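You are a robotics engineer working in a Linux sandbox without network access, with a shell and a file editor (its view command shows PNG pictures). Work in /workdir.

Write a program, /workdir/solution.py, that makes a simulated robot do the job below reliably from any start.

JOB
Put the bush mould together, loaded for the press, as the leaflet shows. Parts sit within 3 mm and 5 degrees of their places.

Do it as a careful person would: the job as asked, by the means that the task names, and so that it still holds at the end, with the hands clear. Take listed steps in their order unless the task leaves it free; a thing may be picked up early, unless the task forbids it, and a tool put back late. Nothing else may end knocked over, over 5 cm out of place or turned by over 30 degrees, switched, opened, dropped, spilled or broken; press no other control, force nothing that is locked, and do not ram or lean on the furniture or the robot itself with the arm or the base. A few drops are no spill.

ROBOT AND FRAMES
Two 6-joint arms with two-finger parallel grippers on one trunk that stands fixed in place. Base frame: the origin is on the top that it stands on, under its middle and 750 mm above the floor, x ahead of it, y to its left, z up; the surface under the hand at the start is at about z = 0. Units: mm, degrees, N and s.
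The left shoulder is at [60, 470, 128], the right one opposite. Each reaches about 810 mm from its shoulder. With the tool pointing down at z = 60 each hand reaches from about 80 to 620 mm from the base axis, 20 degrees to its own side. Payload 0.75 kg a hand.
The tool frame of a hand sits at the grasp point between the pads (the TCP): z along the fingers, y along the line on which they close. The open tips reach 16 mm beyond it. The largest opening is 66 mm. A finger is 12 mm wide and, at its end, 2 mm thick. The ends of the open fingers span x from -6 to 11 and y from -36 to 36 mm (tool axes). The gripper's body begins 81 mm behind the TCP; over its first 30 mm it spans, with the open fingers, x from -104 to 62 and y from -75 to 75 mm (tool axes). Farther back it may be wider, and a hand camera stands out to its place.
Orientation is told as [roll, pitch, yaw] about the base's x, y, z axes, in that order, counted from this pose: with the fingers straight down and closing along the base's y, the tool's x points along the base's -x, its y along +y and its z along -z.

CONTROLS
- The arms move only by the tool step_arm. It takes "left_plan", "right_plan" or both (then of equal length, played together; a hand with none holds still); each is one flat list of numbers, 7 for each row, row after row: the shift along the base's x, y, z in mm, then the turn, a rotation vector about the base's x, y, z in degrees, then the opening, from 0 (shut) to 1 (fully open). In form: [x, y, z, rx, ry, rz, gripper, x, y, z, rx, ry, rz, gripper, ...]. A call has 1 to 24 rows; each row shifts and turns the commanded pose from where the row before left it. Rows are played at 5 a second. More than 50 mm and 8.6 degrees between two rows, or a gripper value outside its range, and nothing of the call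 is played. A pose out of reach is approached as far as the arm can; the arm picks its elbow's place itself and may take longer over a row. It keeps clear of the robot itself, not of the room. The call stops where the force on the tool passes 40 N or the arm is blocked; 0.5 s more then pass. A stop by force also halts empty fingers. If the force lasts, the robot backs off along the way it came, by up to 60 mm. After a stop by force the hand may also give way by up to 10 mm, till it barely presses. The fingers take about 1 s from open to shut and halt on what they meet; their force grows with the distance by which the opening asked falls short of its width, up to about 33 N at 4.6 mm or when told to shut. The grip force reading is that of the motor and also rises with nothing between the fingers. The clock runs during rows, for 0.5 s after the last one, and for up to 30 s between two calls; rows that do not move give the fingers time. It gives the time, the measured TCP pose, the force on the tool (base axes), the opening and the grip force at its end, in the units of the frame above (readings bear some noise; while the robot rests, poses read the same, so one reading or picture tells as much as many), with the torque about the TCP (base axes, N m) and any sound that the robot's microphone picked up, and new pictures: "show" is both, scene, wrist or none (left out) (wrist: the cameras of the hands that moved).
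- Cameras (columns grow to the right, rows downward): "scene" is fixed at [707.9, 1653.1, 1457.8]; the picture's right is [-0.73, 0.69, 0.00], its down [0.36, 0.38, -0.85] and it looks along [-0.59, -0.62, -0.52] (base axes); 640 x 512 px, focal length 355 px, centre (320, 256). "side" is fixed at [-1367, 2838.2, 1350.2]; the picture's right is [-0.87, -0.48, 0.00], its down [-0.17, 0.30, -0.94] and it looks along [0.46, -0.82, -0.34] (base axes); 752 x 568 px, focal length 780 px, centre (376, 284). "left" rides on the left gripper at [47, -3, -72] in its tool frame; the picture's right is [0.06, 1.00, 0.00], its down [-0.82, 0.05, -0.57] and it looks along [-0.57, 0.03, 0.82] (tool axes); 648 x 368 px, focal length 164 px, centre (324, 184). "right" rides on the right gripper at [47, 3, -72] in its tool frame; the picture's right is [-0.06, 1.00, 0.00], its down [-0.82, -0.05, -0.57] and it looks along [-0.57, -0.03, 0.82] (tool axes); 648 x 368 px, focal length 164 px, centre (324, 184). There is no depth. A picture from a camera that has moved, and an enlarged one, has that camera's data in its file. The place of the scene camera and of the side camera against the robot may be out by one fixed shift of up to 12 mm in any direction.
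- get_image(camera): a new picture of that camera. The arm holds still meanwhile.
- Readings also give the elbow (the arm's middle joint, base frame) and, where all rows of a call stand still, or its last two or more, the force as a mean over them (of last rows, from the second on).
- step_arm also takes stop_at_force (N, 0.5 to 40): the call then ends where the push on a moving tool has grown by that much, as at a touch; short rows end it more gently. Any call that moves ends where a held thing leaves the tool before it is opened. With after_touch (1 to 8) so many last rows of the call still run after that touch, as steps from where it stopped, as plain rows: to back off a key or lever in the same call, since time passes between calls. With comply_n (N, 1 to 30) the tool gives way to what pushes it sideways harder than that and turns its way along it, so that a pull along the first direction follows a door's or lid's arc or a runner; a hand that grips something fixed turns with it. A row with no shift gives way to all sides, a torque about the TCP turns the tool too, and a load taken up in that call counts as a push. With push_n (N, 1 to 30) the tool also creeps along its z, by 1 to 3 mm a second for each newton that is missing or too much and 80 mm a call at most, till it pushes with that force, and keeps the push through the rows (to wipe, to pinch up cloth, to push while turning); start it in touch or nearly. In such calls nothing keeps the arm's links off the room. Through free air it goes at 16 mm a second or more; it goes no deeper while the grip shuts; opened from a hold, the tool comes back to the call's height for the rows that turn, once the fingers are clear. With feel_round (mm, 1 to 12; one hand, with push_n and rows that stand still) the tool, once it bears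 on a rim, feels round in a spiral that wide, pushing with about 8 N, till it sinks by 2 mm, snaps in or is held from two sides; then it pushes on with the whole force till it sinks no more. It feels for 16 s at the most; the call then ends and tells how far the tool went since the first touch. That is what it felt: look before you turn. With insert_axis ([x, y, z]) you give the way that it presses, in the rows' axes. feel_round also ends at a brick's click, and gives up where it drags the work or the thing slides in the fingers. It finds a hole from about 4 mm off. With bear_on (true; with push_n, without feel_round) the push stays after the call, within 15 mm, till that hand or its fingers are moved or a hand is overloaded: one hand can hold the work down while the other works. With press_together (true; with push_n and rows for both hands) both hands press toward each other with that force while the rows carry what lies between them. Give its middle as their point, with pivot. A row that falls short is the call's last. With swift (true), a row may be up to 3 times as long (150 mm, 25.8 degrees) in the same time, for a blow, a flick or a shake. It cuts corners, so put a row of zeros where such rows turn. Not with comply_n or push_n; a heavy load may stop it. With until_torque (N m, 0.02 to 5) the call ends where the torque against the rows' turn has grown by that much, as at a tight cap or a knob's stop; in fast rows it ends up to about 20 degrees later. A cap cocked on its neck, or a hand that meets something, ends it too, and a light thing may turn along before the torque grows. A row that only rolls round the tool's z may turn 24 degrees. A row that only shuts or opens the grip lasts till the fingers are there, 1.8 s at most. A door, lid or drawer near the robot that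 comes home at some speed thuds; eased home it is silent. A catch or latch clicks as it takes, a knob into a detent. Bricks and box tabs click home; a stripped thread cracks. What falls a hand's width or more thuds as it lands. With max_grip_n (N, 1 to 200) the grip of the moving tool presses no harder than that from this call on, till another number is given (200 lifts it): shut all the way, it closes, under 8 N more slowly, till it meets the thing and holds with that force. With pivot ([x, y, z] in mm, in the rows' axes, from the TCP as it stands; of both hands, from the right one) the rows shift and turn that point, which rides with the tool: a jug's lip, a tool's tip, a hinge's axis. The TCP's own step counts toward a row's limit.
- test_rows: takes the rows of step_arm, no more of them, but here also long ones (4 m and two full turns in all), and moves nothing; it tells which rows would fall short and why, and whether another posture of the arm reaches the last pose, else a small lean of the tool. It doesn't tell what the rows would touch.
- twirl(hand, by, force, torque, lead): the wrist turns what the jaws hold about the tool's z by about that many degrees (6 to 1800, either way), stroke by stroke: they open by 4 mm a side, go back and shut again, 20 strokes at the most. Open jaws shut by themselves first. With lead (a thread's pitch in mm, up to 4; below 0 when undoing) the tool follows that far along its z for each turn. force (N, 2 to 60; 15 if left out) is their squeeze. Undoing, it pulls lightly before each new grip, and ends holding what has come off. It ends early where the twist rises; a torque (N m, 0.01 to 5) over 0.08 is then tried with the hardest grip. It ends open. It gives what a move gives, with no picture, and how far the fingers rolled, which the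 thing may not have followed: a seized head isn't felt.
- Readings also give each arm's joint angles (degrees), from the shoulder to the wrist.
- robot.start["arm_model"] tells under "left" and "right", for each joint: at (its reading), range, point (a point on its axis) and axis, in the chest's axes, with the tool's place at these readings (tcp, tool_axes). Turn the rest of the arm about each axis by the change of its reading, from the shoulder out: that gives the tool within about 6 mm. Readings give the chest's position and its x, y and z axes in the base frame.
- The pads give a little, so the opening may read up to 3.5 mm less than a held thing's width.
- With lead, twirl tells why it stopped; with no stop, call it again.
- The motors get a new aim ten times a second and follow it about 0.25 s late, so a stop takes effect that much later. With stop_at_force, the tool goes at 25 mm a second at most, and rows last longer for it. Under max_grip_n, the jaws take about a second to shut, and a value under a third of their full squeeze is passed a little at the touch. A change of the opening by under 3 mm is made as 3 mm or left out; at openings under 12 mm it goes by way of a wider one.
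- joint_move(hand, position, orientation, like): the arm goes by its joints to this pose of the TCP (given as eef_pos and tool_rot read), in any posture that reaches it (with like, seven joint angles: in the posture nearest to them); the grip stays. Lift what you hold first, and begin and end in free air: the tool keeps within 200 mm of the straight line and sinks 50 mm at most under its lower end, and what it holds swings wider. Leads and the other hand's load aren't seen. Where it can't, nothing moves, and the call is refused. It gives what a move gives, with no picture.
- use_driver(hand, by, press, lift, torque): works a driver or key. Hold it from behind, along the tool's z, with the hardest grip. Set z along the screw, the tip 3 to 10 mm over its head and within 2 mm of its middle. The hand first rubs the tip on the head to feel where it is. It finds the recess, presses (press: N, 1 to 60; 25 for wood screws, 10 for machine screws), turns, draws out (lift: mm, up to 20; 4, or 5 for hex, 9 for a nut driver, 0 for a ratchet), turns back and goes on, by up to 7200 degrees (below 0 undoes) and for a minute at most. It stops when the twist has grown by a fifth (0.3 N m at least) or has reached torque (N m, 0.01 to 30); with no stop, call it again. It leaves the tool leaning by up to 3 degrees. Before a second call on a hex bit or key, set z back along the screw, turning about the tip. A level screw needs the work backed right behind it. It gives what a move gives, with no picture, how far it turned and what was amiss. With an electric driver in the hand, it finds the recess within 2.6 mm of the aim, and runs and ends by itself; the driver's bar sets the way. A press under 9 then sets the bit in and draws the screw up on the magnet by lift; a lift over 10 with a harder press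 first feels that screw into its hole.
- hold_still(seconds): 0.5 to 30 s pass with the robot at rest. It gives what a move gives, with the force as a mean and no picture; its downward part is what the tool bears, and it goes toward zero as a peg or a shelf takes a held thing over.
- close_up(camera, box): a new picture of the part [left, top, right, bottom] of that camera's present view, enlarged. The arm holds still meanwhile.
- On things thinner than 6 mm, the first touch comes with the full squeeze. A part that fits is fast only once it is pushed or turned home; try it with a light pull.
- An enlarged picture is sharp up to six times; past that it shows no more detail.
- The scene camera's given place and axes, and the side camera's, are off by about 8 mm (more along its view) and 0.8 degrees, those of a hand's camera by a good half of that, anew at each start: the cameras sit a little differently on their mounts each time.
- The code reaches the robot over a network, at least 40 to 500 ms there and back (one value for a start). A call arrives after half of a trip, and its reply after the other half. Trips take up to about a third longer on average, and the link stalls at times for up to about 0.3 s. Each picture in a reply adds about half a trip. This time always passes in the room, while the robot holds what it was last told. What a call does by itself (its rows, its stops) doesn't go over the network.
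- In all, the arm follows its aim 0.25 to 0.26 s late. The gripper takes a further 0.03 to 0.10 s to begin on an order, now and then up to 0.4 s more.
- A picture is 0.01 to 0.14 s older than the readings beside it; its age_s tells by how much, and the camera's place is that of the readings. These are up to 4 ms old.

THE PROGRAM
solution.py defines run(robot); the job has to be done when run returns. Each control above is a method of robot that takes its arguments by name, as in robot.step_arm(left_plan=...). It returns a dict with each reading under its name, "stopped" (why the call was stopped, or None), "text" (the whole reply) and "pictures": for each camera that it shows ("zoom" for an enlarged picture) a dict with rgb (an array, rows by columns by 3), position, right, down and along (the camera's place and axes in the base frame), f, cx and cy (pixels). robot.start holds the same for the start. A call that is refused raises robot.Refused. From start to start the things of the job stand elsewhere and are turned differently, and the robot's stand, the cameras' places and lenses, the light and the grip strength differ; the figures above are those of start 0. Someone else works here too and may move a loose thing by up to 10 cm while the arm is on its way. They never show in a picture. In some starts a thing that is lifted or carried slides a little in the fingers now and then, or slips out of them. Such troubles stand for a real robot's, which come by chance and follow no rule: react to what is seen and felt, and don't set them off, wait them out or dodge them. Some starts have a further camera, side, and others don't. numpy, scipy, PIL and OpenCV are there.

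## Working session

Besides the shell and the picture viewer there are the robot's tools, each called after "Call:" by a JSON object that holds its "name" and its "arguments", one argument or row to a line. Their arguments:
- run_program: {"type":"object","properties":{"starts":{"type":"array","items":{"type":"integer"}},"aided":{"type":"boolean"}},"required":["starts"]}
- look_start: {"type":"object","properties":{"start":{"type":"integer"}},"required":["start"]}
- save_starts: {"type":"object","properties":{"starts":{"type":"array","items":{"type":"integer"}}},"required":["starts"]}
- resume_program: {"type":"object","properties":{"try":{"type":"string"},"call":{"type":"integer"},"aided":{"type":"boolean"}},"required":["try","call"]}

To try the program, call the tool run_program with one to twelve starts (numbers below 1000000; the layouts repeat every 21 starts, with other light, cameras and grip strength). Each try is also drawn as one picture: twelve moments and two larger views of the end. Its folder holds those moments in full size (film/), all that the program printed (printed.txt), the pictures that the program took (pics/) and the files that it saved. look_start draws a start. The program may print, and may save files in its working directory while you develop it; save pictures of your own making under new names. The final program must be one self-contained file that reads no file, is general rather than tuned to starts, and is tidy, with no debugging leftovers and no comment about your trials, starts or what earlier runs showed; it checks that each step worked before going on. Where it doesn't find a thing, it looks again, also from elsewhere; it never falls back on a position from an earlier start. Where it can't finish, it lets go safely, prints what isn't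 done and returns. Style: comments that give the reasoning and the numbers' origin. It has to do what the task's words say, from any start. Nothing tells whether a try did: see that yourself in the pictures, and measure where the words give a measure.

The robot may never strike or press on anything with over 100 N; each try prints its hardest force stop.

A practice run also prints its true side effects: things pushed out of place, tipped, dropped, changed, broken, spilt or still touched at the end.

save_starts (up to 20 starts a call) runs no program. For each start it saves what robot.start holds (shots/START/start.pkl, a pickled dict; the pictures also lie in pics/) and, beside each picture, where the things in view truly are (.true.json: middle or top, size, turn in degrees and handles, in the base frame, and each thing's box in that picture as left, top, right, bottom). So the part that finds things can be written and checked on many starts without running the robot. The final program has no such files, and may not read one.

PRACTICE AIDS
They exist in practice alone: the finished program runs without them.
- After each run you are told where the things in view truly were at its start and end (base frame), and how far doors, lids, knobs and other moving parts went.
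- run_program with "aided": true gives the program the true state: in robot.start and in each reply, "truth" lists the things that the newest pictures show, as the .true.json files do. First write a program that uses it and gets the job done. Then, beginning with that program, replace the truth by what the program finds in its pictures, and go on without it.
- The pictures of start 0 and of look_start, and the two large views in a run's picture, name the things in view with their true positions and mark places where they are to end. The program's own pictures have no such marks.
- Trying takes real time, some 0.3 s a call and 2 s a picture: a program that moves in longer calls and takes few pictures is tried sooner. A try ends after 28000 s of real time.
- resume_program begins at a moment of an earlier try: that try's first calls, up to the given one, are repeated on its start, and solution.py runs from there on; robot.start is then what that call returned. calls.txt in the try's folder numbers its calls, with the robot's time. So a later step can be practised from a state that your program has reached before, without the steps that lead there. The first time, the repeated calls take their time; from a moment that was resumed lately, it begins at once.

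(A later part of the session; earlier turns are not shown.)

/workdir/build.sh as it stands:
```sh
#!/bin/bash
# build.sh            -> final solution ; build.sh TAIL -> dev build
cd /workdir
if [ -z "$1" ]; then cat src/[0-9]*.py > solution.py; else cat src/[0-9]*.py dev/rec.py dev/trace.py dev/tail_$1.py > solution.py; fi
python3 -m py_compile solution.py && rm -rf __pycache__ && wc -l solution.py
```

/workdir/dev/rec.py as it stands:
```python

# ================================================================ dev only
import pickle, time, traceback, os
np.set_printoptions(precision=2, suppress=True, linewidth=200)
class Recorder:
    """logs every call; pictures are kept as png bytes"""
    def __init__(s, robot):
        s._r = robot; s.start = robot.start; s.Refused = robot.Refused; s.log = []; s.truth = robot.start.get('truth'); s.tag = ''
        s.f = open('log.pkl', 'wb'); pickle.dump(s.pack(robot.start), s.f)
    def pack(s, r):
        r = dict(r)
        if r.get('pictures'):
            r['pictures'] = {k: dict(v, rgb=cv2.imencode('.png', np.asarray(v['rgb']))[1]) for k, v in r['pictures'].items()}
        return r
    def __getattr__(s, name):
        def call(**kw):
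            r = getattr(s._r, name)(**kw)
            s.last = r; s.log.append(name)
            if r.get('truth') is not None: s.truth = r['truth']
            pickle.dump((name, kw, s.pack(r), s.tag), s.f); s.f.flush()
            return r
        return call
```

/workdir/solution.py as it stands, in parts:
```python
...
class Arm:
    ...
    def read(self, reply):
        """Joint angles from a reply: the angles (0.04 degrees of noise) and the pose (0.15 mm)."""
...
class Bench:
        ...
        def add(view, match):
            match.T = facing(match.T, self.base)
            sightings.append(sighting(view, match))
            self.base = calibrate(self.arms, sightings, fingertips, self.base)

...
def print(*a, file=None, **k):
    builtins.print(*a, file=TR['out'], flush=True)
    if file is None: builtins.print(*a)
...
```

Call:
{"name": "resume_program", "arguments": {
  "try": "042_start125",
  "call": 532,
  "aided": true
}}

```text
start 125: the program ran to its end; ended at 1426 s after 388 calls; force stops 0; side effects: none; picture: runs/049_start125/film.png
truly, at the start (base frame, mm): mould base middle [310.0, -57.0, 12.0], turned -90.0 degrees; guide pin middle [415.0, 74.0, 50.0], turned -90.0 degrees; guide pin middle [415.0, -134.0, 50.0], turned -90.0 degrees; core pin middle [299.0, 103.0, 20.0], turned -149.0 degrees; inner tube middle [411.0, 176.0, 12.0], turned -157.0 degrees; outer shell middle [193.0, -126.0, 12.0], turned -41.0 degrees; core pin middle [342.0, 123.0, 20.0], turned -57.0 degrees; inner tube middle [94.0, 212.0, 12.0], turned 40.0 degrees; outer shell middle [245.0, 184.0, 12.0], turned -14.0 degrees; core pin middle [437.0, -194.0, 20.0], turned 142.0 degrees; inner tube middle [412.0, 234.0, 12.0], turned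 -90.0 degrees; outer shell middle [302.0, 257.0, 12.0], turned -179.0 degrees; cavity plate middle [154.0, -278.0, 12.0], turned 2.0 degrees; pot plate middle [355.0, -304.0, 10.0], turned -86.0 degrees; rubber charge middle [157.0, -26.0, 6.0], turned 145.0 degrees; rubber charge middle [397.0, 345.0, 6.0], turned -106.0 degrees
truly, at the end (base frame, mm): mould base middle [310.0, -57.0, 12.0], turned -90.0 degrees; guide pin middle [309.0, 29.0, 51.0], turned -98.0 degrees; guide pin middle [310.0, -143.0, 51.0], turned -56.0 degrees; core pin middle [309.0, -10.0, 27.0], turned -12.0 degrees; inner tube middle [310.0, -104.0, 36.0], turned 144.0 degrees; outer shell middle [310.0, -104.0, 36.0], turned -21.0 degrees; core pin middle [310.0, -104.0, 27.0], turned -72.0 degrees; inner tube middle [309.0, -57.0, 36.0], turned 56.0 degrees; outer shell middle [309.0, -56.0, 36.0], turned -14.0 degrees; core pin middle [310.0, -57.0, 27.0], turned 170.0 degrees; inner tube middle [309.0, -10.0, 36.0], turned -148.0 degrees; outer shell middle [309.0, -10.0, 36.0], turned 136.0 degrees; cavity plate middle [309.0, -57.0, 36.0], turned 90.0 degrees; pot plate middle [309.0, -57.0, 58.0], turned -90.0 degrees; rubber charge middle [310.0, -87.0, 58.0], turned 90.0 degrees; rubber charge middle [310.0, -28.0, 58.0], turned -89.0 degrees
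Trying again: the cavity plate sits 3.2 mm and 0.4 degrees off its place.
Trying again: the pot plate sits 3.2 mm and 0.5 degrees off its place.
Trying again: the fingers stand 0.0 mm apart, so they don't hold the rubber charge.
Trying again: the plunger plate sits 3.2 mm and 0.2 degrees off its place.
The mould is together and loaded.
```

```bash
cd /workdir; grep -E "INJECT|PLAN|SITS|stock|!|Trying|CHARGES" runs/049_start125/trace.txt | sed "s/('pin block'.*'leaflet'[^)]*)//" | cut -c1-200
```

```text
[   0    0s] PLAN cavity plate 0.0 right from [ 162. -277.] ease 21.1/21.1 lean 0 
[  36   57s]   SITS cavity plate [-0.7  0.   0.2] deg [-0.6  0.4 -0.3] mm home 0.74 raised 0.75
[  36   57s] INJECT off
[  38   60s]   SITS cavity plate [-0.4  0.1  0.2] deg [-0.2 -0.1 -0.6] mm home 0.74 raised 0.74
[  38   60s] INJECT off
[  41   67s]   SITS cavity plate [ 0.3 -0.1  0.2] deg [-0.6  0.3 -0.3] mm home 0.81 raised 0.81
[  41   67s] INJECT off
[  41   67s]   ! verify the cavity plate sits 3.2 mm and 0.4 degrees off its place 
[  41   67s]   ! fill the cavity plate sits 3.2 mm and 0.4 degrees off its place 
Trying again: the cavity plate sits 3.2 mm and 0.4 degrees off its place.
[  41   67s] PLAN cavity plate 0.0 right from [317. -58.] ease 17.5/13.8 lean 0 
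[  85  133s]   SITS cavity plate [-0.5  0.1  0.3] deg [-0.2  0.2 -0.3] mm home 0.71 raised 0.72
[  85  134s] PLAN outer shell 47.0 right from [ 200. -124.] ease 21.2/21.1 lean 0 
[ 112  177s]   SITS outer shell [-0.1 -0.1  0. ] deg [ 0.3 -0.  -0.1] mm home 0.54 raised 0.51
[ 112  179s] PLAN outer shell 0.0 left from [251. 186.] ease 20.0/19.8 lean 10 
[ 141  241s]   SITS outer shell [-0.2  0.1 -0. ] deg [-0.1  0.  -0.3] mm home 0.48 raised 0.50
[ 141  242s] PLAN outer shell -47.0 left from [306. 259.] ease 20.6/20.0 lean 0 
[ 166  297s]   SITS outer shell [-0.   0.3 -0. ] deg [-0.2  0.2 -0. ] mm home 0.57 raised 0.55
[ 166  297s] PLAN pot plate 0.0 right from [ 362. -301.] ease 21.1/21.1 lean 0 
[ 201  362s]   SITS pot plate [-0.9 -0.1  0.1] deg [ 0.1 -0.  -0.5] mm home 0.80 raised 0.81
[ 201  362s] INJECT off
[ 203  365s]   SITS pot plate [-1.8  0.2  0.3] deg [ 0.7  0.4 -1.4] mm home 0.81 raised 0.84
[ 203  365s] INJECT off
[ 206  371s]   SITS pot plate [ 0.4 -0.3  0.2] deg [ 0.   0.1 -0.1] mm home 0.80 raised 0.81
[ 206  371s] INJECT off
[ 206  371s]   ! verify the pot plate sits 3.2 mm and 0.5 degrees off its place 
[ 206  371s]   ! fill the pot plate sits 3.2 mm and 0.5 degrees off its place 
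Trying again: the pot plate sits 3.2 mm and 0.5 degrees off its place.
[ 206  372s] PLAN pot plate 0.0 right from [316. -58.] ease 17.5/13.8 lean 0 
[ 240  453s]   SITS pot plate [-0.9 -0.1  0.1] deg [-0.4 -0.1 -0.7] mm home 0.80 raised 0.82
[ 240  453s] PLAN rubber charge 28.5 right from [164. -25.] ease 21.1/21.1 lean 0 
[ 259  481s]   SITS rubber charge [-0.  -0.  -0.3] deg [ 1.  -0.   0.5] mm home 0.78 raised 0.82
[ 264  489s]   CHARGES [([1.2, 0.1], -0.2)] true [([30.0, -0.2], -0.4)]
[ 264  489s] PLAN rubber charge -28.5 left from [401. 348.] ease 19.7/18.5 lean 0 
[ 281  517s] INJECT drop
[ 284  520s]   ! fill the fingers stand 0.0 mm apart, so they don't hold the rubber charge 
Trying again: the fingers stand 0.0 mm apart, so they don't hold the rubber charge.
[ 316  558s] stock: missing [] [316.1 -55.2] [, ('rubber charge', [316, -26, 59]), ('plunger plate', [459, -329, 10])]
[ 319  570s]   SITS rubber charge [0.  0.  0.4] deg [-0.5  0.7  0.1] mm home 0.67 raised 0.70
[ 323  575s]   CHARGES [([1.0, 0.1], -0.2), ([-0.9, 0.7], 0.4)] true [([30.0, -0.3], -0.5), ([-29.0, 0.3], 0.5)]
[ 323  575s] PLAN plunger plate 0.0 right from [ 459. -329.] ease 21.1/21.1 lean 0 
[ 354  663s]   SITS plunger plate [-0.5  0.1  0.3] deg [ 0.2  0.2 -0.4] mm home 0.84 raised 0.85
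[ 354  663s] INJECT off
[ 356  666s]   SITS plunger plate [-2.   0.1  0.2] deg [ 0.8  0.6 -1.3] mm home 0.82 raised 0.88
[ 356  666s] INJECT off
[ 359  672s]   SITS plunger plate [-0.  -0.1  0.1] deg [ 0.1 -0.5  0.1] mm home 0.86 raised 0.86
[ 359  672s] INJECT off
[ 359  672s]   ! verify the plunger plate sits 3.2 mm and 0.2 degrees off its place 
[ 359  672s]   ! fill the plunger plate sits 3.2 mm and 0.2 degrees off its place 
Trying again: the plunger plate sits 3.2 mm and 0.2 degrees off its place.
[ 359  672s] PLAN plunger plate 0.0 right from [316. -58.] ease 17.5/13.8 lean 0 
[ 385  747s]   SITS plunger plate [-0.5  0.1  0.3] deg [ 0.2  0.7 -0.2] mm home 0.84 raised 0.85
```

```bash
cd /workdir; ./build.sh; awk 'length>125' solution.py; python3 - <<'E'
import ast,re
s=open('/workdir/solution.py').read();t=ast.parse(s)
names=set()
for n in ast.walk(t):
    if isinstance(n,(ast.FunctionDef,ast.ClassDef)): names.add(n.name)
for n in t.body:
    if isinstance(n,ast.Assign):
        for x in ast.walk(n.targets[0]):
            if isinstance(x,ast.Name): names.add(x.id)
print([n for n in names if len(re.findall(r'\b%s\b'%n,s))<2])
E
grep -nE "open\(|pickle|truth|start [0-9]|trial|debug|TODO" solution.py; sed -n '/def dropped_in/,/def take_stock/p' solution.py | head -60; cp solution.py dev/final_050.py; rm -rf dev/src_050; cp -r src dev/src_050; cat tools/off.py
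```

```text
1925 solution.py
['__bool__', 'run']
1340:def room_to_open(held):
1422:            height = max(0.0, rim + 0.8 - lowest(finger_solids(tool, room_to_open(held))))
1425:                ease = self.ease(arm, shifted(tool, height * UP), room_to_open(held), rise, bodies)
1439:                ease = min(self.ease(arm, tool, room_to_open(held), 50, bodies) for tool in tools)
1463:                    ease = self.ease(arm, tool, room_to_open(held), kind.bite + 45, others)
1515:        arm.grip = room_to_open(plan.held)
1540:            arm.held, arm.grip = None, min(MAX_OPENING, max(arm.opening + 6, room_to_open(held)))
1686:        arm.set_grip(span(held) + 2.2 if in_pot else room_to_open(held), rest=2)
1855:            if self.ease(arm, tool, room_to_open(arm.held), 50, self.bodies()) > 0:
    def dropped_in(self, place, views):
        """A part that left the hand over its place may have dropped right in, or part of the way.

        Down there few of its edges show, and a charge's are lost against the pot's walls; but there
        are few poses to try, so a weak match of the right colour is worth a close look.
        """
        seat, heights = self.base @ place.T, [] if place.kind is CHARGE else np.arange(5, place.entry, 5)
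        return (self.recognise(place.kind, [seat @ flat(x, 0) for x in (0, 6, -6)], views, 1, sunk=True, enough=0.37)
                or self.recognise(place.kind, [shifted(seat, z * UP) for z in heights], views, 1, sunk=True))

    def identify(self, views, places):
        """Find the mould, the scenery and the parts for `places`; returns those that are missing."""
        mould, wanted = Assembly(self.mould), [place.kind for place in places]
        match = fit(mould, self.base, views, LYING_FLAT, 3, 0.7)
        if match.merit() < FOUND:
            starts = candidates(BASE.shape, BASE.rest, np.pi, views, *BENCH, 8)
            match = best([match] + [fit(mould, facing(T, self.base), views, LYING_FLAT, 3, 0.7) for T in starts])
        self.base = level(match.T)
        # Not every survey shows all the scenery (least of all the next job's leaflet), yet it is still there.
        blocks, leaflets = ([body for body in self.scenery if body.kind is kind] for kind in (BLOCK, LEAFLET))
        self.scenery, self.loose = [], []
        blocks = self.search(BLOCK, BLOCK.rest, views, 1) or blocks
        self.scenery += blocks
        # Only a leaflet's foot line lies level, and that tells little of where it ends.
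        feet = candidates(LEAFLET.shape, flat(0, 0, 0, -30 * DEG), 60 * DEG, views, *LEAFLETS, 16)
        starts = [T @ flat(x, y) for T in feet for x in (0, 7, 14) for y in (-16, 0, 16)]
        found = self.recognise(LEAFLET, starts, views, 2, 4)
        self.scenery += (found + [body for body in leaflets if not overlaps(body, found)])[:2]

        def missing(kind):
            return wanted.count(kind) - sum(body.kind is kind for body in self.loose)

        if places and places[0].fetched:
            self.loose += self.dropped_in(places[0], views)
        # Large things come first, as their edges mimic small ones.
        kinds = sorted(dict.fromkeys(wanted), key=lambda kind: -kind.length)
        for kind in kinds:
            if kind is GUIDE_PIN:
                starts = [block.T @ place for block in blocks for place in BLOCK_PLACES]
                self.loose += self.recognise(kind, starts, views, missing(kind), sunk=True)
            else:
                self.loose += self.search(kind, kind.rest, views, missing(kind))
        # What has slipped from a hand may lie on its side, or on top of something.
        supports = [(0.0, BENCH)]
        for body in self.built() + blocks + self.loose:
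            if body.kind.length > 100:
                corners = apply(body.T, body.shape.corners())
                supports.append((corners[:, 2].max(), (corners[:, :2].min(0), corners[:, :2].max(0))))
        for (height, area), kind in itertools.product(supports, kinds):
            lying = [pose(turn([0, np.pi / 2, 0]), kind.width / 2 * UP)] if kind.is_round else []
            for rest in lying + [kind.rest]:
                if missing(kind):
                    self.loose += self.search(kind, shifted(rest, height * UP), views, missing(kind), area)
        return [kind for kind in kinds if missing(kind)]

    def take_stock(self, places):
# offsets from the true end positions, typed in as: start bx by yaw | pot | charges | plunger
import sys,numpy as np
for line in sys.stdin:
    if not line.strip(): continue
    f=line.split();s=f[0];v=np.array(f[1:],float);b=v[:2];a=np.radians(v[2]);R=np.array([[np.cos(a),np.sin(a)],[-np.sin(a),np.cos(a)]])
    P=(v[3:].reshape(-1,2)-b)@R.T;o=[]
    for n,p in zip(('pot','ch','ch','plun'),P):
        e=p-(np.sign(p[0])*28.5*(n=='ch'),0);o.append('%s (%4.1f,%4.1f)=%.1f'%(n,*e,np.hypot(*e)))
    print(s.rjust(4),*o)
```

Call:
{"name": "run_program", "arguments": {
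  "starts": [211,212,213,214,215,216,217,218,219,220,221,230]
}}

```text
start 211: the program ran to its end; ended at 930 s after 533 calls; force stops 0; side effects: none; picture: runs/050_start211/film.png
truly, at the start (base frame, mm): mould base middle [290.0, -30.0, 12.0], turned -90.0 degrees; guide pin middle [415.0, 74.0, 50.0], turned -90.0 degrees; guide pin middle [415.0, -134.0, 50.0], turned -90.0 degrees; core pin middle [149.0, 221.0, 20.0], turned 40.0 degrees; inner tube middle [392.0, 156.0, 12.0], turned -160.0 degrees; outer shell middle [333.0, 135.0, 12.0], turned 89.0 degrees; core pin middle [259.0, 166.0, 20.0], turned 63.0 degrees; inner tube middle [209.0, 244.0, 12.0], turned 16.0 degrees; outer shell middle [375.0, 248.0, 12.0], turned 104.0 degrees; core pin middle [363.0, -17.0, 20.0], turned -93.0 degrees; inner tube middle [157.0, 131.0, 12.0], turned -51.0 degrees; outer shell middle [440.0, 340.0, 12.0], turned -17.0 degrees; cavity plate middle [90.0, -205.0, 12.0], turned 119.0 degrees; pot plate middle [342.0, -302.0, 10.0], turned -99.0 degrees; rubber charge middle [126.0, 22.0, 6.0], turned 176.0 degrees; rubber charge middle [459.0, 226.0, 6.0], turned -43.0 degrees
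truly, at the end (base frame, mm): mould base middle [290.0, -30.0, 12.0], turned -90.0 degrees; guide pin middle [290.0, 56.0, 51.0], turned -106.0 degrees; guide pin middle [290.0, -116.0, 51.0], turned -79.0 degrees; core pin middle [290.0, -30.0, 27.0], turned 57.0 degrees; inner tube middle [290.0, -30.0, 36.0], turned -176.0 degrees; outer shell middle [290.0, 17.0, 36.0], turned 75.0 degrees; core pin middle [290.0, 17.0, 27.0], turned 34.0 degrees; inner tube middle [290.0, 17.0, 36.0], turned -15.0 degrees; outer shell middle [290.0, -30.0, 36.0], turned 76.0 degrees; core pin middle [290.0, -77.0, 27.0], turned 163.0 degrees; inner tube middle [290.0, -77.0, 36.0], turned -67.0 degrees; outer shell middle [290.0, -77.0, 36.0], turned -81.0 degrees; cavity plate middle [290.0, -30.0, 36.0], turned 90.0 degrees; pot plate middle [290.0, -30.0, 58.0], turned -90.0 degrees; rubber charge middle [290.0, -59.0, 58.0], turned -90.0 degrees; rubber charge middle [290.0, -1.0, 58.0], turned -90.0 degrees
The mould is together and loaded.

start 212: the program ran to its end; ended at 911 s after 505 calls; force stops 0; side effects: none; picture: runs/050_start212/film.png
truly, at the start (base frame, mm): mould base middle [297.0, -41.0, 12.0], turned -95.0 degrees; guide pin middle [440.0, 102.0, 50.0], turned -91.0 degrees; guide pin middle [436.0, -106.0, 50.0], turned -91.0 degrees; core pin middle [243.0, 169.0, 20.0], turned 121.0 degrees; inner tube middle [165.0, 200.0, 12.0], turned 11.0 degrees; outer shell middle [150.0, -29.0, 12.0], turned 110.0 degrees; core pin middle [218.0, -17.0, 20.0], turned 61.0 degrees; inner tube middle [172.0, 315.0, 12.0], turned 89.0 degrees; outer shell middle [59.0, 184.0, 12.0], turned -143.0 degrees; core pin middle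 [424.0, -160.0, 20.0], turned 92.0 degrees; inner tube middle [207.0, 81.0, 12.0], turned 15.0 degrees; outer shell middle [439.0, 193.0, 12.0], turned 89.0 degrees; cavity plate middle [171.0, -194.0, 12.0], turned -79.0 degrees; pot plate middle [327.0, -310.0, 10.0], turned -113.0 degrees; rubber charge middle [506.0, 193.0, 6.0], turned -140.0 degrees; rubber charge middle [303.0, 176.0, 6.0], turned -97.0 degrees
truly, at the end (base frame, mm): mould base middle [297.0, -41.0, 12.0], turned -95.0 degrees; guide pin middle [304.0, 45.0, 51.0], turned -121.0 degrees; guide pin middle [290.0, -126.0, 51.0], turned -75.0 degrees; core pin middle [301.0, 6.0, 27.0], turned 89.0 degrees; inner tube middle [302.0, 6.0, 36.0], turned -21.0 degrees; outer shell middle [294.0, -87.0, 36.0], turned 120.0 degrees; core pin middle [297.0, -41.0, 27.0], turned 43.0 degrees; inner tube middle [297.0, -40.0, 36.0], turned 85.0 degrees; outer shell middle [297.0, -40.0, 36.0], turned -24.0 degrees; inner tube middle [293.0, -88.0, 36.0], turned -153.0 degrees; outer shell middle [302.0, 7.0, 36.0], turned 18.0 degrees; cavity plate middle [297.0, -40.0, 36.0], turned -95.0 degrees; pot plate middle [297.0, -41.0, 58.0], turned -95.0 degrees; rubber charge middle [299.0, -12.0, 58.0], turned 85.0 degrees; rubber charge middle [295.0, -68.0, 58.0], turned -95.0 degrees; plunger plate middle [297.0, -41.0, 75.0], turned 85.0 degrees
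The mould is together and loaded.

start 213: the program ran to its end; ended at 1002 s after 516 calls; force stops 0; side effects: none; picture: runs/050_start213/film.png
truly, at the start (base frame, mm): mould base middle [307.0, -39.0, 12.0], turned -80.0 degrees; guide pin middle [415.0, 74.0, 50.0], turned -90.0 degrees; guide pin middle [415.0, -134.0, 50.0], turned -90.0 degrees; core pin middle [278.0, 242.0, 20.0], turned -14.0 degrees; inner tube middle [395.0, 128.0, 12.0], turned 54.0 degrees; outer shell middle [324.0, 161.0, 12.0], turned 5.0 degrees; core pin middle [280.0, 150.0, 20.0], turned -66.0 degrees; inner tube middle [389.0, 200.0, 12.0], turned 102.0 degrees; outer shell middle [141.0, 4.0, 12.0], turned -147.0 degrees; core pin middle [80.0, -8.0, 20.0], turned -7.0 degrees; inner tube middle [470.0, 18.0, 12.0], turned 174.0 degrees; outer shell middle [193.0, 147.0, 12.0], turned 12.0 degrees; cavity plate middle [130.0, -224.0, 12.0], turned -175.0 degrees; pot plate middle [338.0, -404.0, 10.0], turned 88.0 degrees; rubber charge middle [347.0, 287.0, 6.0], turned 108.0 degrees; rubber charge middle [185.0, 77.0, 6.0], turned 50.0 degrees
truly, at the end (base frame, mm): mould base middle [307.0, -39.0, 12.0], turned -80.0 degrees; guide pin middle [291.0, 45.0, 51.0], turned -98.0 degrees; guide pin middle [322.0, -124.0, 51.0], turned -81.0 degrees; core pin middle [307.0, -39.0, 27.0], turned -31.0 degrees; inner tube middle [315.0, -86.0, 36.0], turned 44.0 degrees; outer shell middle [307.0, -40.0, 36.0], turned -13.0 degrees; core pin middle [315.0, -85.0, 27.0], turned -115.0 degrees; outer shell middle [315.0, -86.0, 36.0], turned -122.0 degrees; inner tube middle [299.0, 7.0, 36.0], turned -101.0 degrees; outer shell middle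 [298.0, 6.0, 36.0], turned -5.0 degrees; cavity plate middle [307.0, -40.0, 36.0], turned -80.0 degrees; pot plate middle [307.0, -40.0, 58.0], turned 100.0 degrees; rubber charge middle [302.0, -11.0, 58.0], turned 101.0 degrees; rubber charge middle [312.0, -68.0, 58.0], turned 100.0 degrees; plunger plate middle [306.0, -41.0, 75.0], turned 100.0 degrees; set button middle [235.0, 357.0, 6.0], turned -40.0 degrees
The mould is together and loaded.

start 214: the program ran to its end; ended at 1026 s after 612 calls; force stops 0; side effects: none; picture: runs/050_start214/film.png
truly, at the start (base frame, mm): mould base middle [242.0, 5.0, 12.0], turned -84.0 degrees; guide pin middle [406.0, 111.0, 50.0], turned -92.0 degrees; guide pin middle [397.0, -97.0, 50.0], turned -92.0 degrees; core pin middle [237.0, 155.0, 20.0], turned -12.0 degrees; inner tube middle [162.0, 257.0, 12.0], turned -78.0 degrees; outer shell middle [11.0, 126.0, 12.0], turned -148.0 degrees; core pin middle [311.0, 209.0, 20.0], turned 98.0 degrees; inner tube middle [81.0, 18.0, 12.0], turned -87.0 degrees; outer shell middle [346.0, 357.0, 12.0], turned 122.0 degrees; core pin middle [154.0, -14.0, 20.0], turned 13.0 degrees; inner tube middle [265.0, 228.0, 12.0], turned -139.0 degrees; outer shell middle [374.0, 188.0, 12.0], turned 175.0 degrees; cavity plate middle [74.0, -236.0, 12.0], turned -44.0 degrees; pot plate middle [253.0, -283.0, 10.0], turned -90.0 degrees; rubber charge middle [101.0, 145.0, 6.0], turned -116.0 degrees; rubber charge middle [461.0, 262.0, 6.0], turned 96.0 degrees
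truly, at the end (base frame, mm): mould base middle [242.0, 5.0, 12.0], turned -84.0 degrees; guide pin middle [233.0, 90.0, 51.0], turned -98.0 degrees; guide pin middle [251.0, -81.0, 51.0], turned -72.0 degrees; core pin middle [237.0, 52.0, 27.0], turned -32.0 degrees; inner tube middle [247.0, -41.0, 36.0], turned -102.0 degrees; outer shell middle [237.0, 51.0, 36.0], turned -170.0 degrees; core pin middle [247.0, -42.0, 27.0], turned 62.0 degrees; outer shell middle [242.0, 4.0, 36.0], turned 66.0 degrees; inner tube middle [242.0, 5.0, 36.0], turned -164.0 degrees; outer shell middle [247.0, -42.0, 36.0], turned 128.0 degrees; cavity plate middle [242.0, 5.0, 36.0], turned -84.0 degrees; pot plate middle [242.0, 5.0, 58.0], turned -84.0 degrees; rubber charge middle [244.0, -23.0, 58.0], turned -84.0 degrees; rubber charge middle [239.0, 35.0, 58.0], turned 96.0 degrees; plunger plate middle [243.0, 5.0, 75.0], turned 96.0 degrees; set button middle [251.0, 407.0, 6.0], turned -80.0 degrees
Trying again: the left arm was stopped: stopped in row 5 (left hand): the held thing left the tool; the commanded pose is now the measured one.
Trying again: the fingers stand 0.0 mm apart, so they don't hold the guide pin.
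Trying again: the cavity plate isn't where it was.
The mould is together and loaded.

start 215: the program ran to its end; ended at 1054 s after 531 calls; force stops 0; side effects: none; picture: runs/050_start215/film.png
truly, at the start (base frame, mm): mould base middle [253.0, 15.0, 12.0], turned -80.0 degrees; guide pin middle [401.0, 129.0, 50.0], turned -98.0 degrees; guide pin middle [374.0, -78.0, 50.0], turned -98.0 degrees; core pin middle [138.0, 38.0, 20.0], turned -85.0 degrees; inner tube middle [247.0, 179.0, 12.0], turned -112.0 degrees; outer shell middle [92.0, 253.0, 12.0], turned -21.0 degrees; core pin middle [316.0, 209.0, 20.0], turned 167.0 degrees; inner tube middle [294.0, 354.0, 12.0], turned 122.0 degrees; outer shell middle [402.0, 247.0, 12.0], turned -98.0 degrees; core pin middle [513.0, -276.0, 20.0], turned -139.0 degrees; inner tube middle [272.0, 223.0, 12.0], turned -98.0 degrees; outer shell middle [259.0, 285.0, 12.0], turned 79.0 degrees; cavity plate middle [98.0, -190.0, 12.0], turned -107.0 degrees; pot plate middle [239.0, -270.0, 10.0], turned -70.0 degrees; rubber charge middle [37.0, 320.0, 6.0], turned 173.0 degrees; rubber charge middle [90.0, 163.0, 6.0], turned 103.0 degrees
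truly, at the end (base frame, mm): mould base middle [253.0, 15.0, 12.0], turned -80.0 degrees; guide pin middle [239.0, 100.0, 51.0], turned -120.0 degrees; guide pin middle [267.0, -70.0, 51.0], turned -75.0 degrees; inner tube middle [246.0, 61.0, 36.0], turned -128.0 degrees; outer shell middle [253.0, 15.0, 36.0], turned -9.0 degrees; core pin middle [261.0, -31.0, 27.0], turned 116.0 degrees; inner tube middle [253.0, 15.0, 36.0], turned 71.0 degrees; outer shell middle [245.0, 61.0, 36.0], turned -142.0 degrees; inner tube middle [261.0, -31.0, 36.0], turned -136.0 degrees; outer shell middle [261.0, -31.0, 36.0], turned 42.0 degrees; cavity plate middle [253.0, 15.0, 36.0], turned -81.0 degrees; pot plate middle [253.0, 15.0, 58.0], turned -80.0 degrees; rubber charge middle [249.0, 44.0, 58.0], turned 100.0 degrees; rubber charge middle [258.0, -13.0, 58.0], turned 99.0 degrees; plunger plate middle [253.0, 16.0, 75.0], turned -80.0 degrees; set button middle [251.0, 407.0, 6.0], turned -80.0 degrees
The mould is together and loaded.

start 216: the program ran to its end; ended at 894 s after 531 calls; force stops 0; side effects: none; picture: runs/050_start216/film.png
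truly, at the start (base frame, mm): mould base middle [301.0, -14.0, 12.0], turned -95.0 degrees; guide pin middle [441.0, 96.0, 50.0], turned -84.0 degrees; guide pin middle [461.0, -111.0, 50.0], turned -84.0 degrees; core pin middle [337.0, -165.0, 20.0], turned 148.0 degrees; inner tube middle [169.0, -20.0, 12.0], turned -11.0 degrees; outer shell middle [569.0, 230.0, 12.0], turned 18.0 degrees; core pin middle [224.0, 179.0, 20.0], turned 43.0 degrees; inner tube middle [349.0, 215.0, 12.0], turned 17.0 degrees; outer shell middle [425.0, 199.0, 12.0], turned 121.0 degrees; core pin middle [167.0, -60.0, 20.0], turned 121.0 degrees; inner tube middle [351.0, 287.0, 12.0], turned 37.0 degrees; outer shell middle [86.0, 148.0, 12.0], turned 71.0 degrees; cavity plate middle [172.0, -240.0, 12.0], turned 149.0 degrees; pot plate middle [331.0, -304.0, 10.0], turned -94.0 degrees; rubber charge middle [109.0, 30.0, 6.0], turned 118.0 degrees; rubber charge middle [294.0, 180.0, 6.0], turned -103.0 degrees
truly, at the end (base frame, mm): mould base middle [301.0, -14.0, 12.0], turned -95.0 degrees; guide pin middle [308.0, 72.0, 51.0], turned -105.0 degrees; guide pin middle [294.0, -100.0, 51.0], turned -70.0 degrees; core pin middle [304.0, 33.0, 27.0], turned -175.0 degrees; inner tube middle [297.0, -60.0, 36.0], turned -1.0 degrees; outer shell middle [305.0, 34.0, 36.0], turned -61.0 degrees; core pin middle [297.0, -61.0, 27.0], turned -10.0 degrees; inner tube middle [305.0, 34.0, 36.0], turned -48.0 degrees; outer shell middle [301.0, -14.0, 36.0], turned 100.0 degrees; inner tube middle [301.0, -13.0, 36.0], turned 0.0 degrees; outer shell middle [297.0, -61.0, 36.0], turned 65.0 degrees; cavity plate middle [301.0, -14.0, 36.0], turned 85.0 degrees; pot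 plate middle [300.0, -14.0, 58.0], turned -95.0 degrees; rubber charge middle [304.0, 14.0, 58.0], turned 85.0 degrees; rubber charge middle [298.0, -43.0, 58.0], turned -94.0 degrees; plunger plate middle [300.0, -15.0, 75.0], turned -95.0 degrees
The mould is together and loaded.

start 217: the program ran to its end; ended at 972 s after 548 calls; force stops 0; side effects: none; picture: runs/050_start217/film.png
truly, at the start (base frame, mm): mould base middle [300.0, 21.0, 12.0], turned -92.0 degrees; guide pin middle [401.0, 90.0, 50.0], turned -86.0 degrees; guide pin middle [415.0, -118.0, 50.0], turned -86.0 degrees; core pin middle [470.0, -78.0, 20.0], turned 100.0 degrees; inner tube middle [336.0, 172.0, 12.0], turned 128.0 degrees; outer shell middle [154.0, -38.0, 12.0], turned -180.0 degrees; core pin middle [581.0, -304.0, 20.0], turned 165.0 degrees; inner tube middle [426.0, 140.0, 12.0], turned 152.0 degrees; outer shell middle [193.0, 55.0, 12.0], turned -102.0 degrees; core pin middle [247.0, -125.0, 20.0], turned 105.0 degrees; inner tube middle [189.0, 144.0, 12.0], turned 111.0 degrees; outer shell middle [303.0, 244.0, 12.0], turned 76.0 degrees; cavity plate middle [65.0, -144.0, 12.0], turned -20.0 degrees; pot plate middle [310.0, -289.0, 10.0], turned -82.0 degrees; rubber charge middle [192.0, 217.0, 6.0], turned -174.0 degrees; rubber charge middle [419.0, 310.0, 6.0], turned -150.0 degrees
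truly, at the end (base frame, mm): mould base middle [300.0, 21.0, 12.0], turned -92.0 degrees; guide pin middle [303.0, 107.0, 51.0], turned -103.0 degrees; guide pin middle [297.0, -65.0, 51.0], turned -80.0 degrees; inner tube middle [300.0, 21.0, 36.0], turned 156.0 degrees; outer shell middle [299.0, -26.0, 36.0], turned -171.0 degrees; inner tube middle [302.0, 68.0, 36.0], turned 147.0 degrees; outer shell middle [300.0, 22.0, 36.0], turned -88.0 degrees; core pin middle [300.0, 21.0, 27.0], turned 106.0 degrees; inner tube middle [298.0, -26.0, 36.0], turned -102.0 degrees; outer shell middle [302.0, 69.0, 36.0], turned 17.0 degrees; cavity plate middle [300.0, 21.0, 36.0], turned -92.0 degrees; pot plate middle [300.0, 21.0, 58.0], turned -92.0 degrees; rubber charge middle [301.0, 50.0, 58.0], turned 87.0 degrees; rubber charge middle [299.0, -7.0, 58.0], turned 88.0 degrees; plunger plate middle [300.0, 20.0, 75.0], turned -92.0 degrees; set button middle [235.0, 357.0, 6.0], turned -40.0 degrees
The mould is together and loaded.

start 218: the program ran to its end; ended at 1074 s after 524 calls; force stops 0; side effects: none; picture: runs/050_start218/film.png
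truly, at the start (base frame, mm): mould base middle [297.0, -31.0, 12.0], turned -90.0 degrees; guide pin middle [451.0, 74.0, 50.0], turned -96.0 degrees; guide pin middle [429.0, -133.0, 50.0], turned -96.0 degrees; core pin middle [377.0, -129.0, 20.0], turned 142.0 degrees; inner tube middle [221.0, 106.0, 12.0], turned -82.0 degrees; outer shell middle [444.0, 147.0, 12.0], turned -70.0 degrees; core pin middle [192.0, -21.0, 20.0], turned -118.0 degrees; inner tube middle [105.0, 168.0, 12.0], turned 46.0 degrees; outer shell middle [372.0, 177.0, 12.0], turned 4.0 degrees; core pin middle [112.0, -41.0, 20.0], turned 146.0 degrees; inner tube middle [191.0, 286.0, 12.0], turned -14.0 degrees; outer shell middle [125.0, 340.0, 12.0], turned -68.0 degrees; cavity plate middle [119.0, -243.0, 12.0], turned -11.0 degrees; pot plate middle [294.0, -304.0, 10.0], turned -91.0 degrees; rubber charge middle [542.0, 269.0, 6.0], turned 98.0 degrees; rubber charge middle [146.0, 37.0, 6.0], turned -64.0 degrees
truly, at the end (base frame, mm): mould base middle [297.0, -31.0, 12.0], turned -90.0 degrees; guide pin middle [297.0, 55.0, 51.0], turned -94.0 degrees; guide pin middle [298.0, -116.0, 51.0], turned -78.0 degrees; core pin middle [297.0, -31.0, 27.0], turned 157.0 degrees; inner tube middle [297.0, -30.0, 36.0], turned -81.0 degrees; outer shell middle [297.0, -77.0, 36.0], turned -119.0 degrees; core pin middle [297.0, -78.0, 27.0], turned -100.0 degrees; outer shell middle [296.0, -31.0, 36.0], turned -20.0 degrees; inner tube middle [298.0, -78.0, 36.0], turned -45.0 degrees; outer shell middle [297.0, 16.0, 36.0], turned 97.0 degrees; cavity plate middle [297.0, -31.0, 36.0], turned 90.0 degrees; pot plate middle [298.0, -30.0, 58.0], turned -90.0 degrees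; rubber charge middle [298.0, -60.0, 58.0], turned -90.0 degrees; plunger plate middle [298.0, -30.0, 75.0], turned -90.0 degrees; set button middle [235.0, 357.0, 6.0], turned -40.0 degrees; set button middle [235.0, 421.0, 6.0], turned -65.0 degrees
The mould is together and loaded.

start 219: the program ran to its end; ended at 1222 s after 654 calls; force stops 0; side effects: none; picture: runs/050_start219/film.png
truly, at the start (base frame, mm): mould base middle [230.0, -73.0, 12.0], turned -82.0 degrees; guide pin middle [348.0, 32.0, 50.0], turned -87.0 degrees; guide pin middle [360.0, -176.0, 50.0], turned -87.0 degrees; core pin middle [315.0, 244.0, 20.0], turned 143.0 degrees; inner tube middle [413.0, -79.0, 12.0], turned -169.0 degrees; outer shell middle [135.0, 40.0, 12.0], turned 82.0 degrees; core pin middle [222.0, -264.0, 20.0], turned 49.0 degrees; inner tube middle [159.0, 214.0, 12.0], turned -102.0 degrees; outer shell middle [409.0, 263.0, 12.0], turned 7.0 degrees; core pin middle [208.0, -217.0, 20.0], turned 130.0 degrees; inner tube middle [86.0, -6.0, 12.0], turned -37.0 degrees; outer shell middle [216.0, 185.0, 12.0], turned -112.0 degrees; cavity plate middle [69.0, -206.0, 12.0], turned -76.0 degrees; pot plate middle [287.0, -335.0, 10.0], turned -90.0 degrees; rubber charge middle [346.0, 113.0, 6.0], turned -36.0 degrees; rubber charge middle [400.0, 192.0, 6.0], turned -70.0 degrees
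truly, at the end (base frame, mm): mould base middle [230.0, -73.0, 12.0], turned -82.0 degrees; guide pin middle [218.0, 12.0, 51.0], turned -88.0 degrees; guide pin middle [241.0, -159.0, 51.0], turned -75.0 degrees; core pin middle [236.0, -120.0, 27.0], turned 76.0 degrees; inner tube middle [236.0, -120.0, 36.0], turned 120.0 degrees; outer shell middle [236.0, -120.0, 36.0], turned 52.0 degrees; core pin middle [230.0, -73.0, 27.0], turned 73.0 degrees; inner tube middle [230.0, -73.0, 36.0], turned 44.0 degrees; outer shell middle [223.0, -27.0, 36.0], turned -49.0 degrees; core pin middle [224.0, -27.0, 27.0], turned 154.0 degrees; outer shell middle [230.0, -73.0, 36.0], turned -50.0 degrees; cavity plate middle [230.0, -73.0, 36.0], turned -82.0 degrees; pot plate middle [230.0, -74.0, 58.0], turned 98.0 degrees; rubber charge middle [234.0, -101.0, 58.0], turned -82.0 degrees; rubber charge middle [226.0, -46.0, 58.0], turned -82.0 degrees; plunger plate middle [229.0, -75.0, 75.0], turned -82.0 degrees
Trying again: the right arm was stopped: stopped in row 6 (right hand): the held thing left the tool; the commanded pose is now the measured one.
Trying again: the fingers stand 0.0 mm apart, so they don't hold the inner tube.
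Trying again: the outer shell isn't where it was.
Trying again: the right arm was stopped: stopped in row 6 (right hand): the held thing left the tool; the commanded pose is now the measured one.
Trying again: the fingers stand 0.0 mm apart, so they don't hold the pot plate.
The rubber charge came to rest 13 mm above its place; aiming again.
The mould is together and loaded.

start 220: the program ran to its end; ended at 1003 s after 565 calls; force stops 0; side effects: none; picture: runs/050_start220/film.png
truly, at the start (base frame, mm): mould base middle [253.0, 23.0, 12.0], turned -102.0 degrees; guide pin middle [412.0, 86.0, 50.0], turned -92.0 degrees; guide pin middle [406.0, -121.0, 50.0], turned -92.0 degrees; core pin middle [463.0, 272.0, 20.0], turned -66.0 degrees; inner tube middle [380.0, 196.0, 12.0], turned -156.0 degrees; outer shell middle [94.0, 101.0, 12.0], turned -31.0 degrees; core pin middle [397.0, -179.0, 20.0], turned -55.0 degrees; inner tube middle [303.0, 399.0, 12.0], turned -144.0 degrees; outer shell middle [120.0, 31.0, 12.0], turned 11.0 degrees; core pin middle [62.0, -37.0, 20.0], turned -179.0 degrees; inner tube middle [207.0, 345.0, 12.0], turned 160.0 degrees; outer shell middle [307.0, 219.0, 12.0], turned 22.0 degrees; cavity plate middle [199.0, -228.0, 12.0], turned -99.0 degrees; pot plate middle [39.0, -187.0, 10.0], turned 115.0 degrees; rubber charge middle [60.0, 186.0, 6.0], turned 157.0 degrees; rubber charge middle [228.0, 195.0, 6.0], turned -70.0 degrees
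truly, at the end (base frame, mm): mould base middle [253.0, 23.0, 12.0], turned -102.0 degrees; guide pin middle [270.0, 107.0, 51.0], turned -109.0 degrees; guide pin middle [235.0, -62.0, 51.0], turned -71.0 degrees; outer shell middle [253.0, 23.0, 36.0], turned -16.0 degrees; inner tube middle [253.0, 23.0, 36.0], turned 157.0 degrees; outer shell middle [243.0, -23.0, 36.0], turned 28.0 degrees; inner tube middle [243.0, -23.0, 36.0], turned 103.0 degrees; outer shell middle [262.0, 69.0, 36.0], turned -25.0 degrees; cavity plate middle [253.0, 23.0, 36.0], turned -102.0 degrees; pot plate middle [252.0, 22.0, 58.0], turned 78.0 degrees; rubber charge middle [246.0, -5.0, 58.0], turned 78.0 degrees; rubber charge middle [259.0, 51.0, 58.0], turned -101.0 degrees; plunger plate middle [252.0, 22.0, 75.0], turned 78.0 degrees; set button middle [251.0, 407.0, 6.0], turned -80.0 degrees; set button middle [185.0, 407.0, 6.0], turned -40.0 degrees; set button middle [251.0, 471.0, 6.0], turned -105.0 degrees
The mould is together and loaded.

start 221: the program ran to its end; ended at 1062 s after 544 calls; force stops 0; side effects: none; picture: runs/050_start221/film.png
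truly, at the start (base frame, mm): mould base middle [230.0, 26.0, 12.0], turned -97.0 degrees; guide pin middle [379.0, 126.0, 50.0], turned -86.0 degrees; guide pin middle [395.0, -82.0, 50.0], turned -86.0 degrees; core pin middle [155.0, 216.0, 20.0], turned 63.0 degrees; inner tube middle [143.0, 113.0, 12.0], turned -164.0 degrees; outer shell middle [273.0, 317.0, 12.0], turned 161.0 degrees; core pin middle [311.0, 13.0, 20.0], turned 118.0 degrees; inner tube middle [207.0, 182.0, 12.0], turned 165.0 degrees; outer shell middle [422.0, 383.0, 12.0], turned 50.0 degrees; core pin middle [541.0, -277.0, 20.0], turned 75.0 degrees; inner tube middle [401.0, 228.0, 12.0], turned 86.0 degrees; outer shell middle [323.0, 218.0, 12.0], turned 54.0 degrees; cavity plate middle [172.0, -283.0, 12.0], turned 162.0 degrees; pot plate middle [119.0, -48.0, 10.0], turned -90.0 degrees; rubber charge middle [28.0, 139.0, 6.0], turned 118.0 degrees; rubber charge middle [3.0, 218.0, 6.0], turned -112.0 degrees
truly, at the end (base frame, mm): mould base middle [230.0, 26.0, 12.0], turned -97.0 degrees; guide pin middle [239.0, 111.0, 51.0], turned -108.0 degrees; guide pin middle [220.0, -60.0, 51.0], turned -63.0 degrees; core pin middle [230.0, 26.0, 27.0], turned 56.0 degrees; inner tube middle [235.0, 73.0, 36.0], turned -170.0 degrees; outer shell middle [235.0, 73.0, 36.0], turned 97.0 degrees; core pin middle [235.0, 73.0, 27.0], turned 140.0 degrees; inner tube middle [224.0, -20.0, 36.0], turned 129.0 degrees; outer shell middle [230.0, 27.0, 36.0], turned -3.0 degrees; core pin middle [224.0, -21.0, 27.0], turned -85.0 degrees; inner tube middle [229.0, 26.0, 36.0], turned 50.0 degrees; outer shell middle [225.0, -20.0, 36.0], turned 4.0 degrees; cavity plate middle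 [230.0, 26.0, 36.0], turned -96.0 degrees; pot plate middle [230.0, 25.0, 58.0], turned -96.0 degrees; rubber charge middle [233.0, 54.0, 58.0], turned 84.0 degrees; rubber charge middle [227.0, -2.0, 58.0], turned -97.0 degrees
The mould is together and loaded.

start 230: the program ran to its end; ended at 1039 s after 562 calls; force stops 0; side effects: none; picture: runs/050_start230/film.png
truly, at the start (base frame, mm): mould base middle [310.0, -57.0, 12.0], turned -90.0 degrees; guide pin middle [415.0, 74.0, 50.0], turned -90.0 degrees; guide pin middle [415.0, -134.0, 50.0], turned -90.0 degrees; core pin middle [299.0, 103.0, 20.0], turned -149.0 degrees; inner tube middle [411.0, 176.0, 12.0], turned -157.0 degrees; outer shell middle [193.0, -126.0, 12.0], turned -41.0 degrees; core pin middle [342.0, 123.0, 20.0], turned -57.0 degrees; inner tube middle [94.0, 212.0, 12.0], turned 40.0 degrees; outer shell middle [245.0, 184.0, 12.0], turned -14.0 degrees; core pin middle [437.0, -194.0, 20.0], turned 142.0 degrees; inner tube middle [412.0, 234.0, 12.0], turned -90.0 degrees; outer shell middle [302.0, 257.0, 12.0], turned -179.0 degrees; cavity plate middle [154.0, -278.0, 12.0], turned 2.0 degrees; pot plate middle [355.0, -304.0, 10.0], turned -86.0 degrees; rubber charge middle [157.0, -26.0, 6.0], turned 145.0 degrees; rubber charge middle [397.0, 345.0, 6.0], turned -106.0 degrees
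truly, at the end (base frame, mm): mould base middle [310.0, -57.0, 12.0], turned -90.0 degrees; guide pin middle [309.0, 29.0, 51.0], turned -96.0 degrees; guide pin middle [310.0, -143.0, 51.0], turned -91.0 degrees; core pin middle [309.0, -10.0, 27.0], turned -12.0 degrees; inner tube middle [310.0, -104.0, 36.0], turned 145.0 degrees; outer shell middle [310.0, -104.0, 36.0], turned -16.0 degrees; core pin middle [310.0, -104.0, 27.0], turned -73.0 degrees; inner tube middle [309.0, -9.0, 36.0], turned 39.0 degrees; outer shell middle [310.0, -57.0, 36.0], turned -15.0 degrees; core pin middle [310.0, -57.0, 27.0], turned 172.0 degrees; inner tube middle [310.0, -57.0, 36.0], turned -120.0 degrees; outer shell middle [310.0, -10.0, 36.0], turned 135.0 degrees; cavity plate middle [310.0, -57.0, 36.0], turned 90.0 degrees; pot plate middle [309.0, -57.0, 58.0], turned -90.0 degrees; rubber charge middle [309.0, -86.0, 58.0], turned 90.0 degrees; rubber charge middle [309.0, -27.0, 58.0], turned -89.0 degrees
Trying again: the outer shell isn't where it was.
The mould is together and loaded.
```

```bash
cd /workdir; python3 tools/off.py <<'E'
211 290 -30 -90 290 -30 290 -59 290 -1
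212 297 -41 -95 297 -41 299 -12 295 -68 297 -41
213 307 -39 -80 307 -40 302 -11 312 -68 306 -41
214 242 5 -84 242 5 244 -23 239 35 243 5
215 253 15 -80 253 15 249 44 258 -13 253 16
216 301 -14 -95 300 -14 304 14 298 -43 300 -15
217 300 21 -92 300 21 301 50 299 -7 300 20
218 297 -31 -90 298 -30 298 -60 298 -60 298 -30
219 230 -73 -82 230 -74 234 -101 226 -46 229 -75
220 253 23 -102 252 22 246 -5 259 51 252 22
221 230 26 -97 230 25 233 54 227 -2
230 310 -57 -90 309 -57 309 -86 309 -27
E
ls runs/050_start211 runs/050_start211/film; python3 -c "
from PIL import Image; print(Image.open('/workdir/runs/050_start211/film.png').size)"; cat tools/mont.py; for s in 211 218 221 230; do ls runs/050_start$s/pics/*.png | tail -1; done
```

```text
 211 pot ( 0.0, 0.0)=0.0 ch ( 0.5,-0.0)=0.5 ch (-0.5, 0.0)=0.5
 212 pot ( 0.0, 0.0)=0.0 ch (-0.6,-0.5)=0.8 ch (-1.4, 0.4)=1.5 plun ( 0.0, 0.0)=0.0
 213 pot ( 1.0,-0.2)=1.0 ch ( 0.1,-0.1)=0.1 ch ( 0.9,-0.1)=0.9 plun ( 1.8,-1.3)=2.2
 214 pot ( 0.0, 0.0)=0.0 ch (-0.4,-0.9)=1.0 ch (-1.6, 0.2)=1.7 plun ( 0.1, 1.0)=1.0
 215 pot ( 0.0, 0.0)=0.0 ch (-0.8, 1.1)=1.3 ch (-0.1, 0.1)=0.1 plun (-1.0, 0.2)=1.0
 216 pot ( 0.1,-1.0)=1.0 ch ( 0.3, 0.5)=0.6 ch ( 0.7,-0.5)=0.8 plun ( 1.1,-0.9)=1.4
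 217 pot ( 0.0, 0.0)=0.0 ch (-0.5,-0.0)=0.5 ch (-0.5,-0.0)=0.5 plun ( 1.0, 0.0)=1.0
 218 pot (-1.0, 1.0)=1.4 ch ( 0.5, 1.0)=1.1 ch ( 0.5, 1.0)=1.1 plun (-1.0, 1.0)=1.4
 219 pot ( 1.0,-0.1)=1.0 ch (-0.2, 0.1)=0.2 ch ( 1.2,-0.2)=1.2 plun ( 1.8,-1.3)=2.2
 220 pot ( 1.2,-0.8)=1.4 ch ( 0.3,-1.0)=1.1 ch (-0.1, 0.0)=0.1 plun ( 1.2,-0.8)=1.4
 221 pot ( 1.0, 0.1)=1.0 ch ( 0.3,-0.4)=0.6 ch (-0.3, 0.4)=0.6
 230 pot (-0.0,-1.0)=1.0 ch ( 0.5,-1.0)=1.1 ch (-1.5,-1.0)=1.8
runs/050_start211:
calls.txt
film
film.png
pics
printed.txt
solution.py

runs/050_start211/film:
00_0s.png
01_36s.png
02_82s.png
03_106s.png
04_163s.png
05_227s.png
06_289s.png
07_401s.png
08_495s.png
09_618s.png
10_854s.png
11_930s.png
(1280, 1000)
import sys
from PIL import Image, ImageDraw
# usage: mont.py out cols [rot] files...
out=sys.argv[1]; cols=int(sys.argv[2]); fs=sys.argv[3:]
rot=False; sc=1.0
while fs[0].startswith('-'):
    if fs[0]=='-r': rot=True
    elif fs[0].startswith('-s'): sc=float(fs[0][2:])
    fs=fs[1:]
ims=[Image.open(f).convert('RGB') for f in fs]
if rot: ims=[i.rotate(180) for i in ims]
if sc!=1: ims=[i.resize((int(i.width*sc),int(i.height*sc)),Image.LANCZOS) for i in ims]
w=max(i.width for i in ims);h=max(i.height for i in ims)
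rows=(len(ims)+cols-1)//cols
W=Image.new('RGB',(w*cols,h*rows))
for k,(i,f) in enumerate(zip(ims,fs)):
    W.paste(i,((k%cols)*w,(k//cols)*h))
    ImageDraw.Draw(W).text(((k%cols)*w+3,(k//cols)*h+3),'/'.join(f.split('/')[-3:]),fill=(255,0,255))
W.save(out)
runs/050_start211/pics/579_zoom.png
runs/050_start218/pics/575_zoom.png
runs/050_start221/pics/595_zoom.png
runs/050_start230/pics/611_zoom.png
```

```bash
cd /workdir; F=""; for s in 211 212 213 214 215 216 217 218 219 220 221 230; do F="$F $(ls runs/050_start$s/pics/*.png | tail -1)"; done; python3 tools/mont.py /tmp/v.png 3 -r -s0.75 $F
```

```text
(no output)
```

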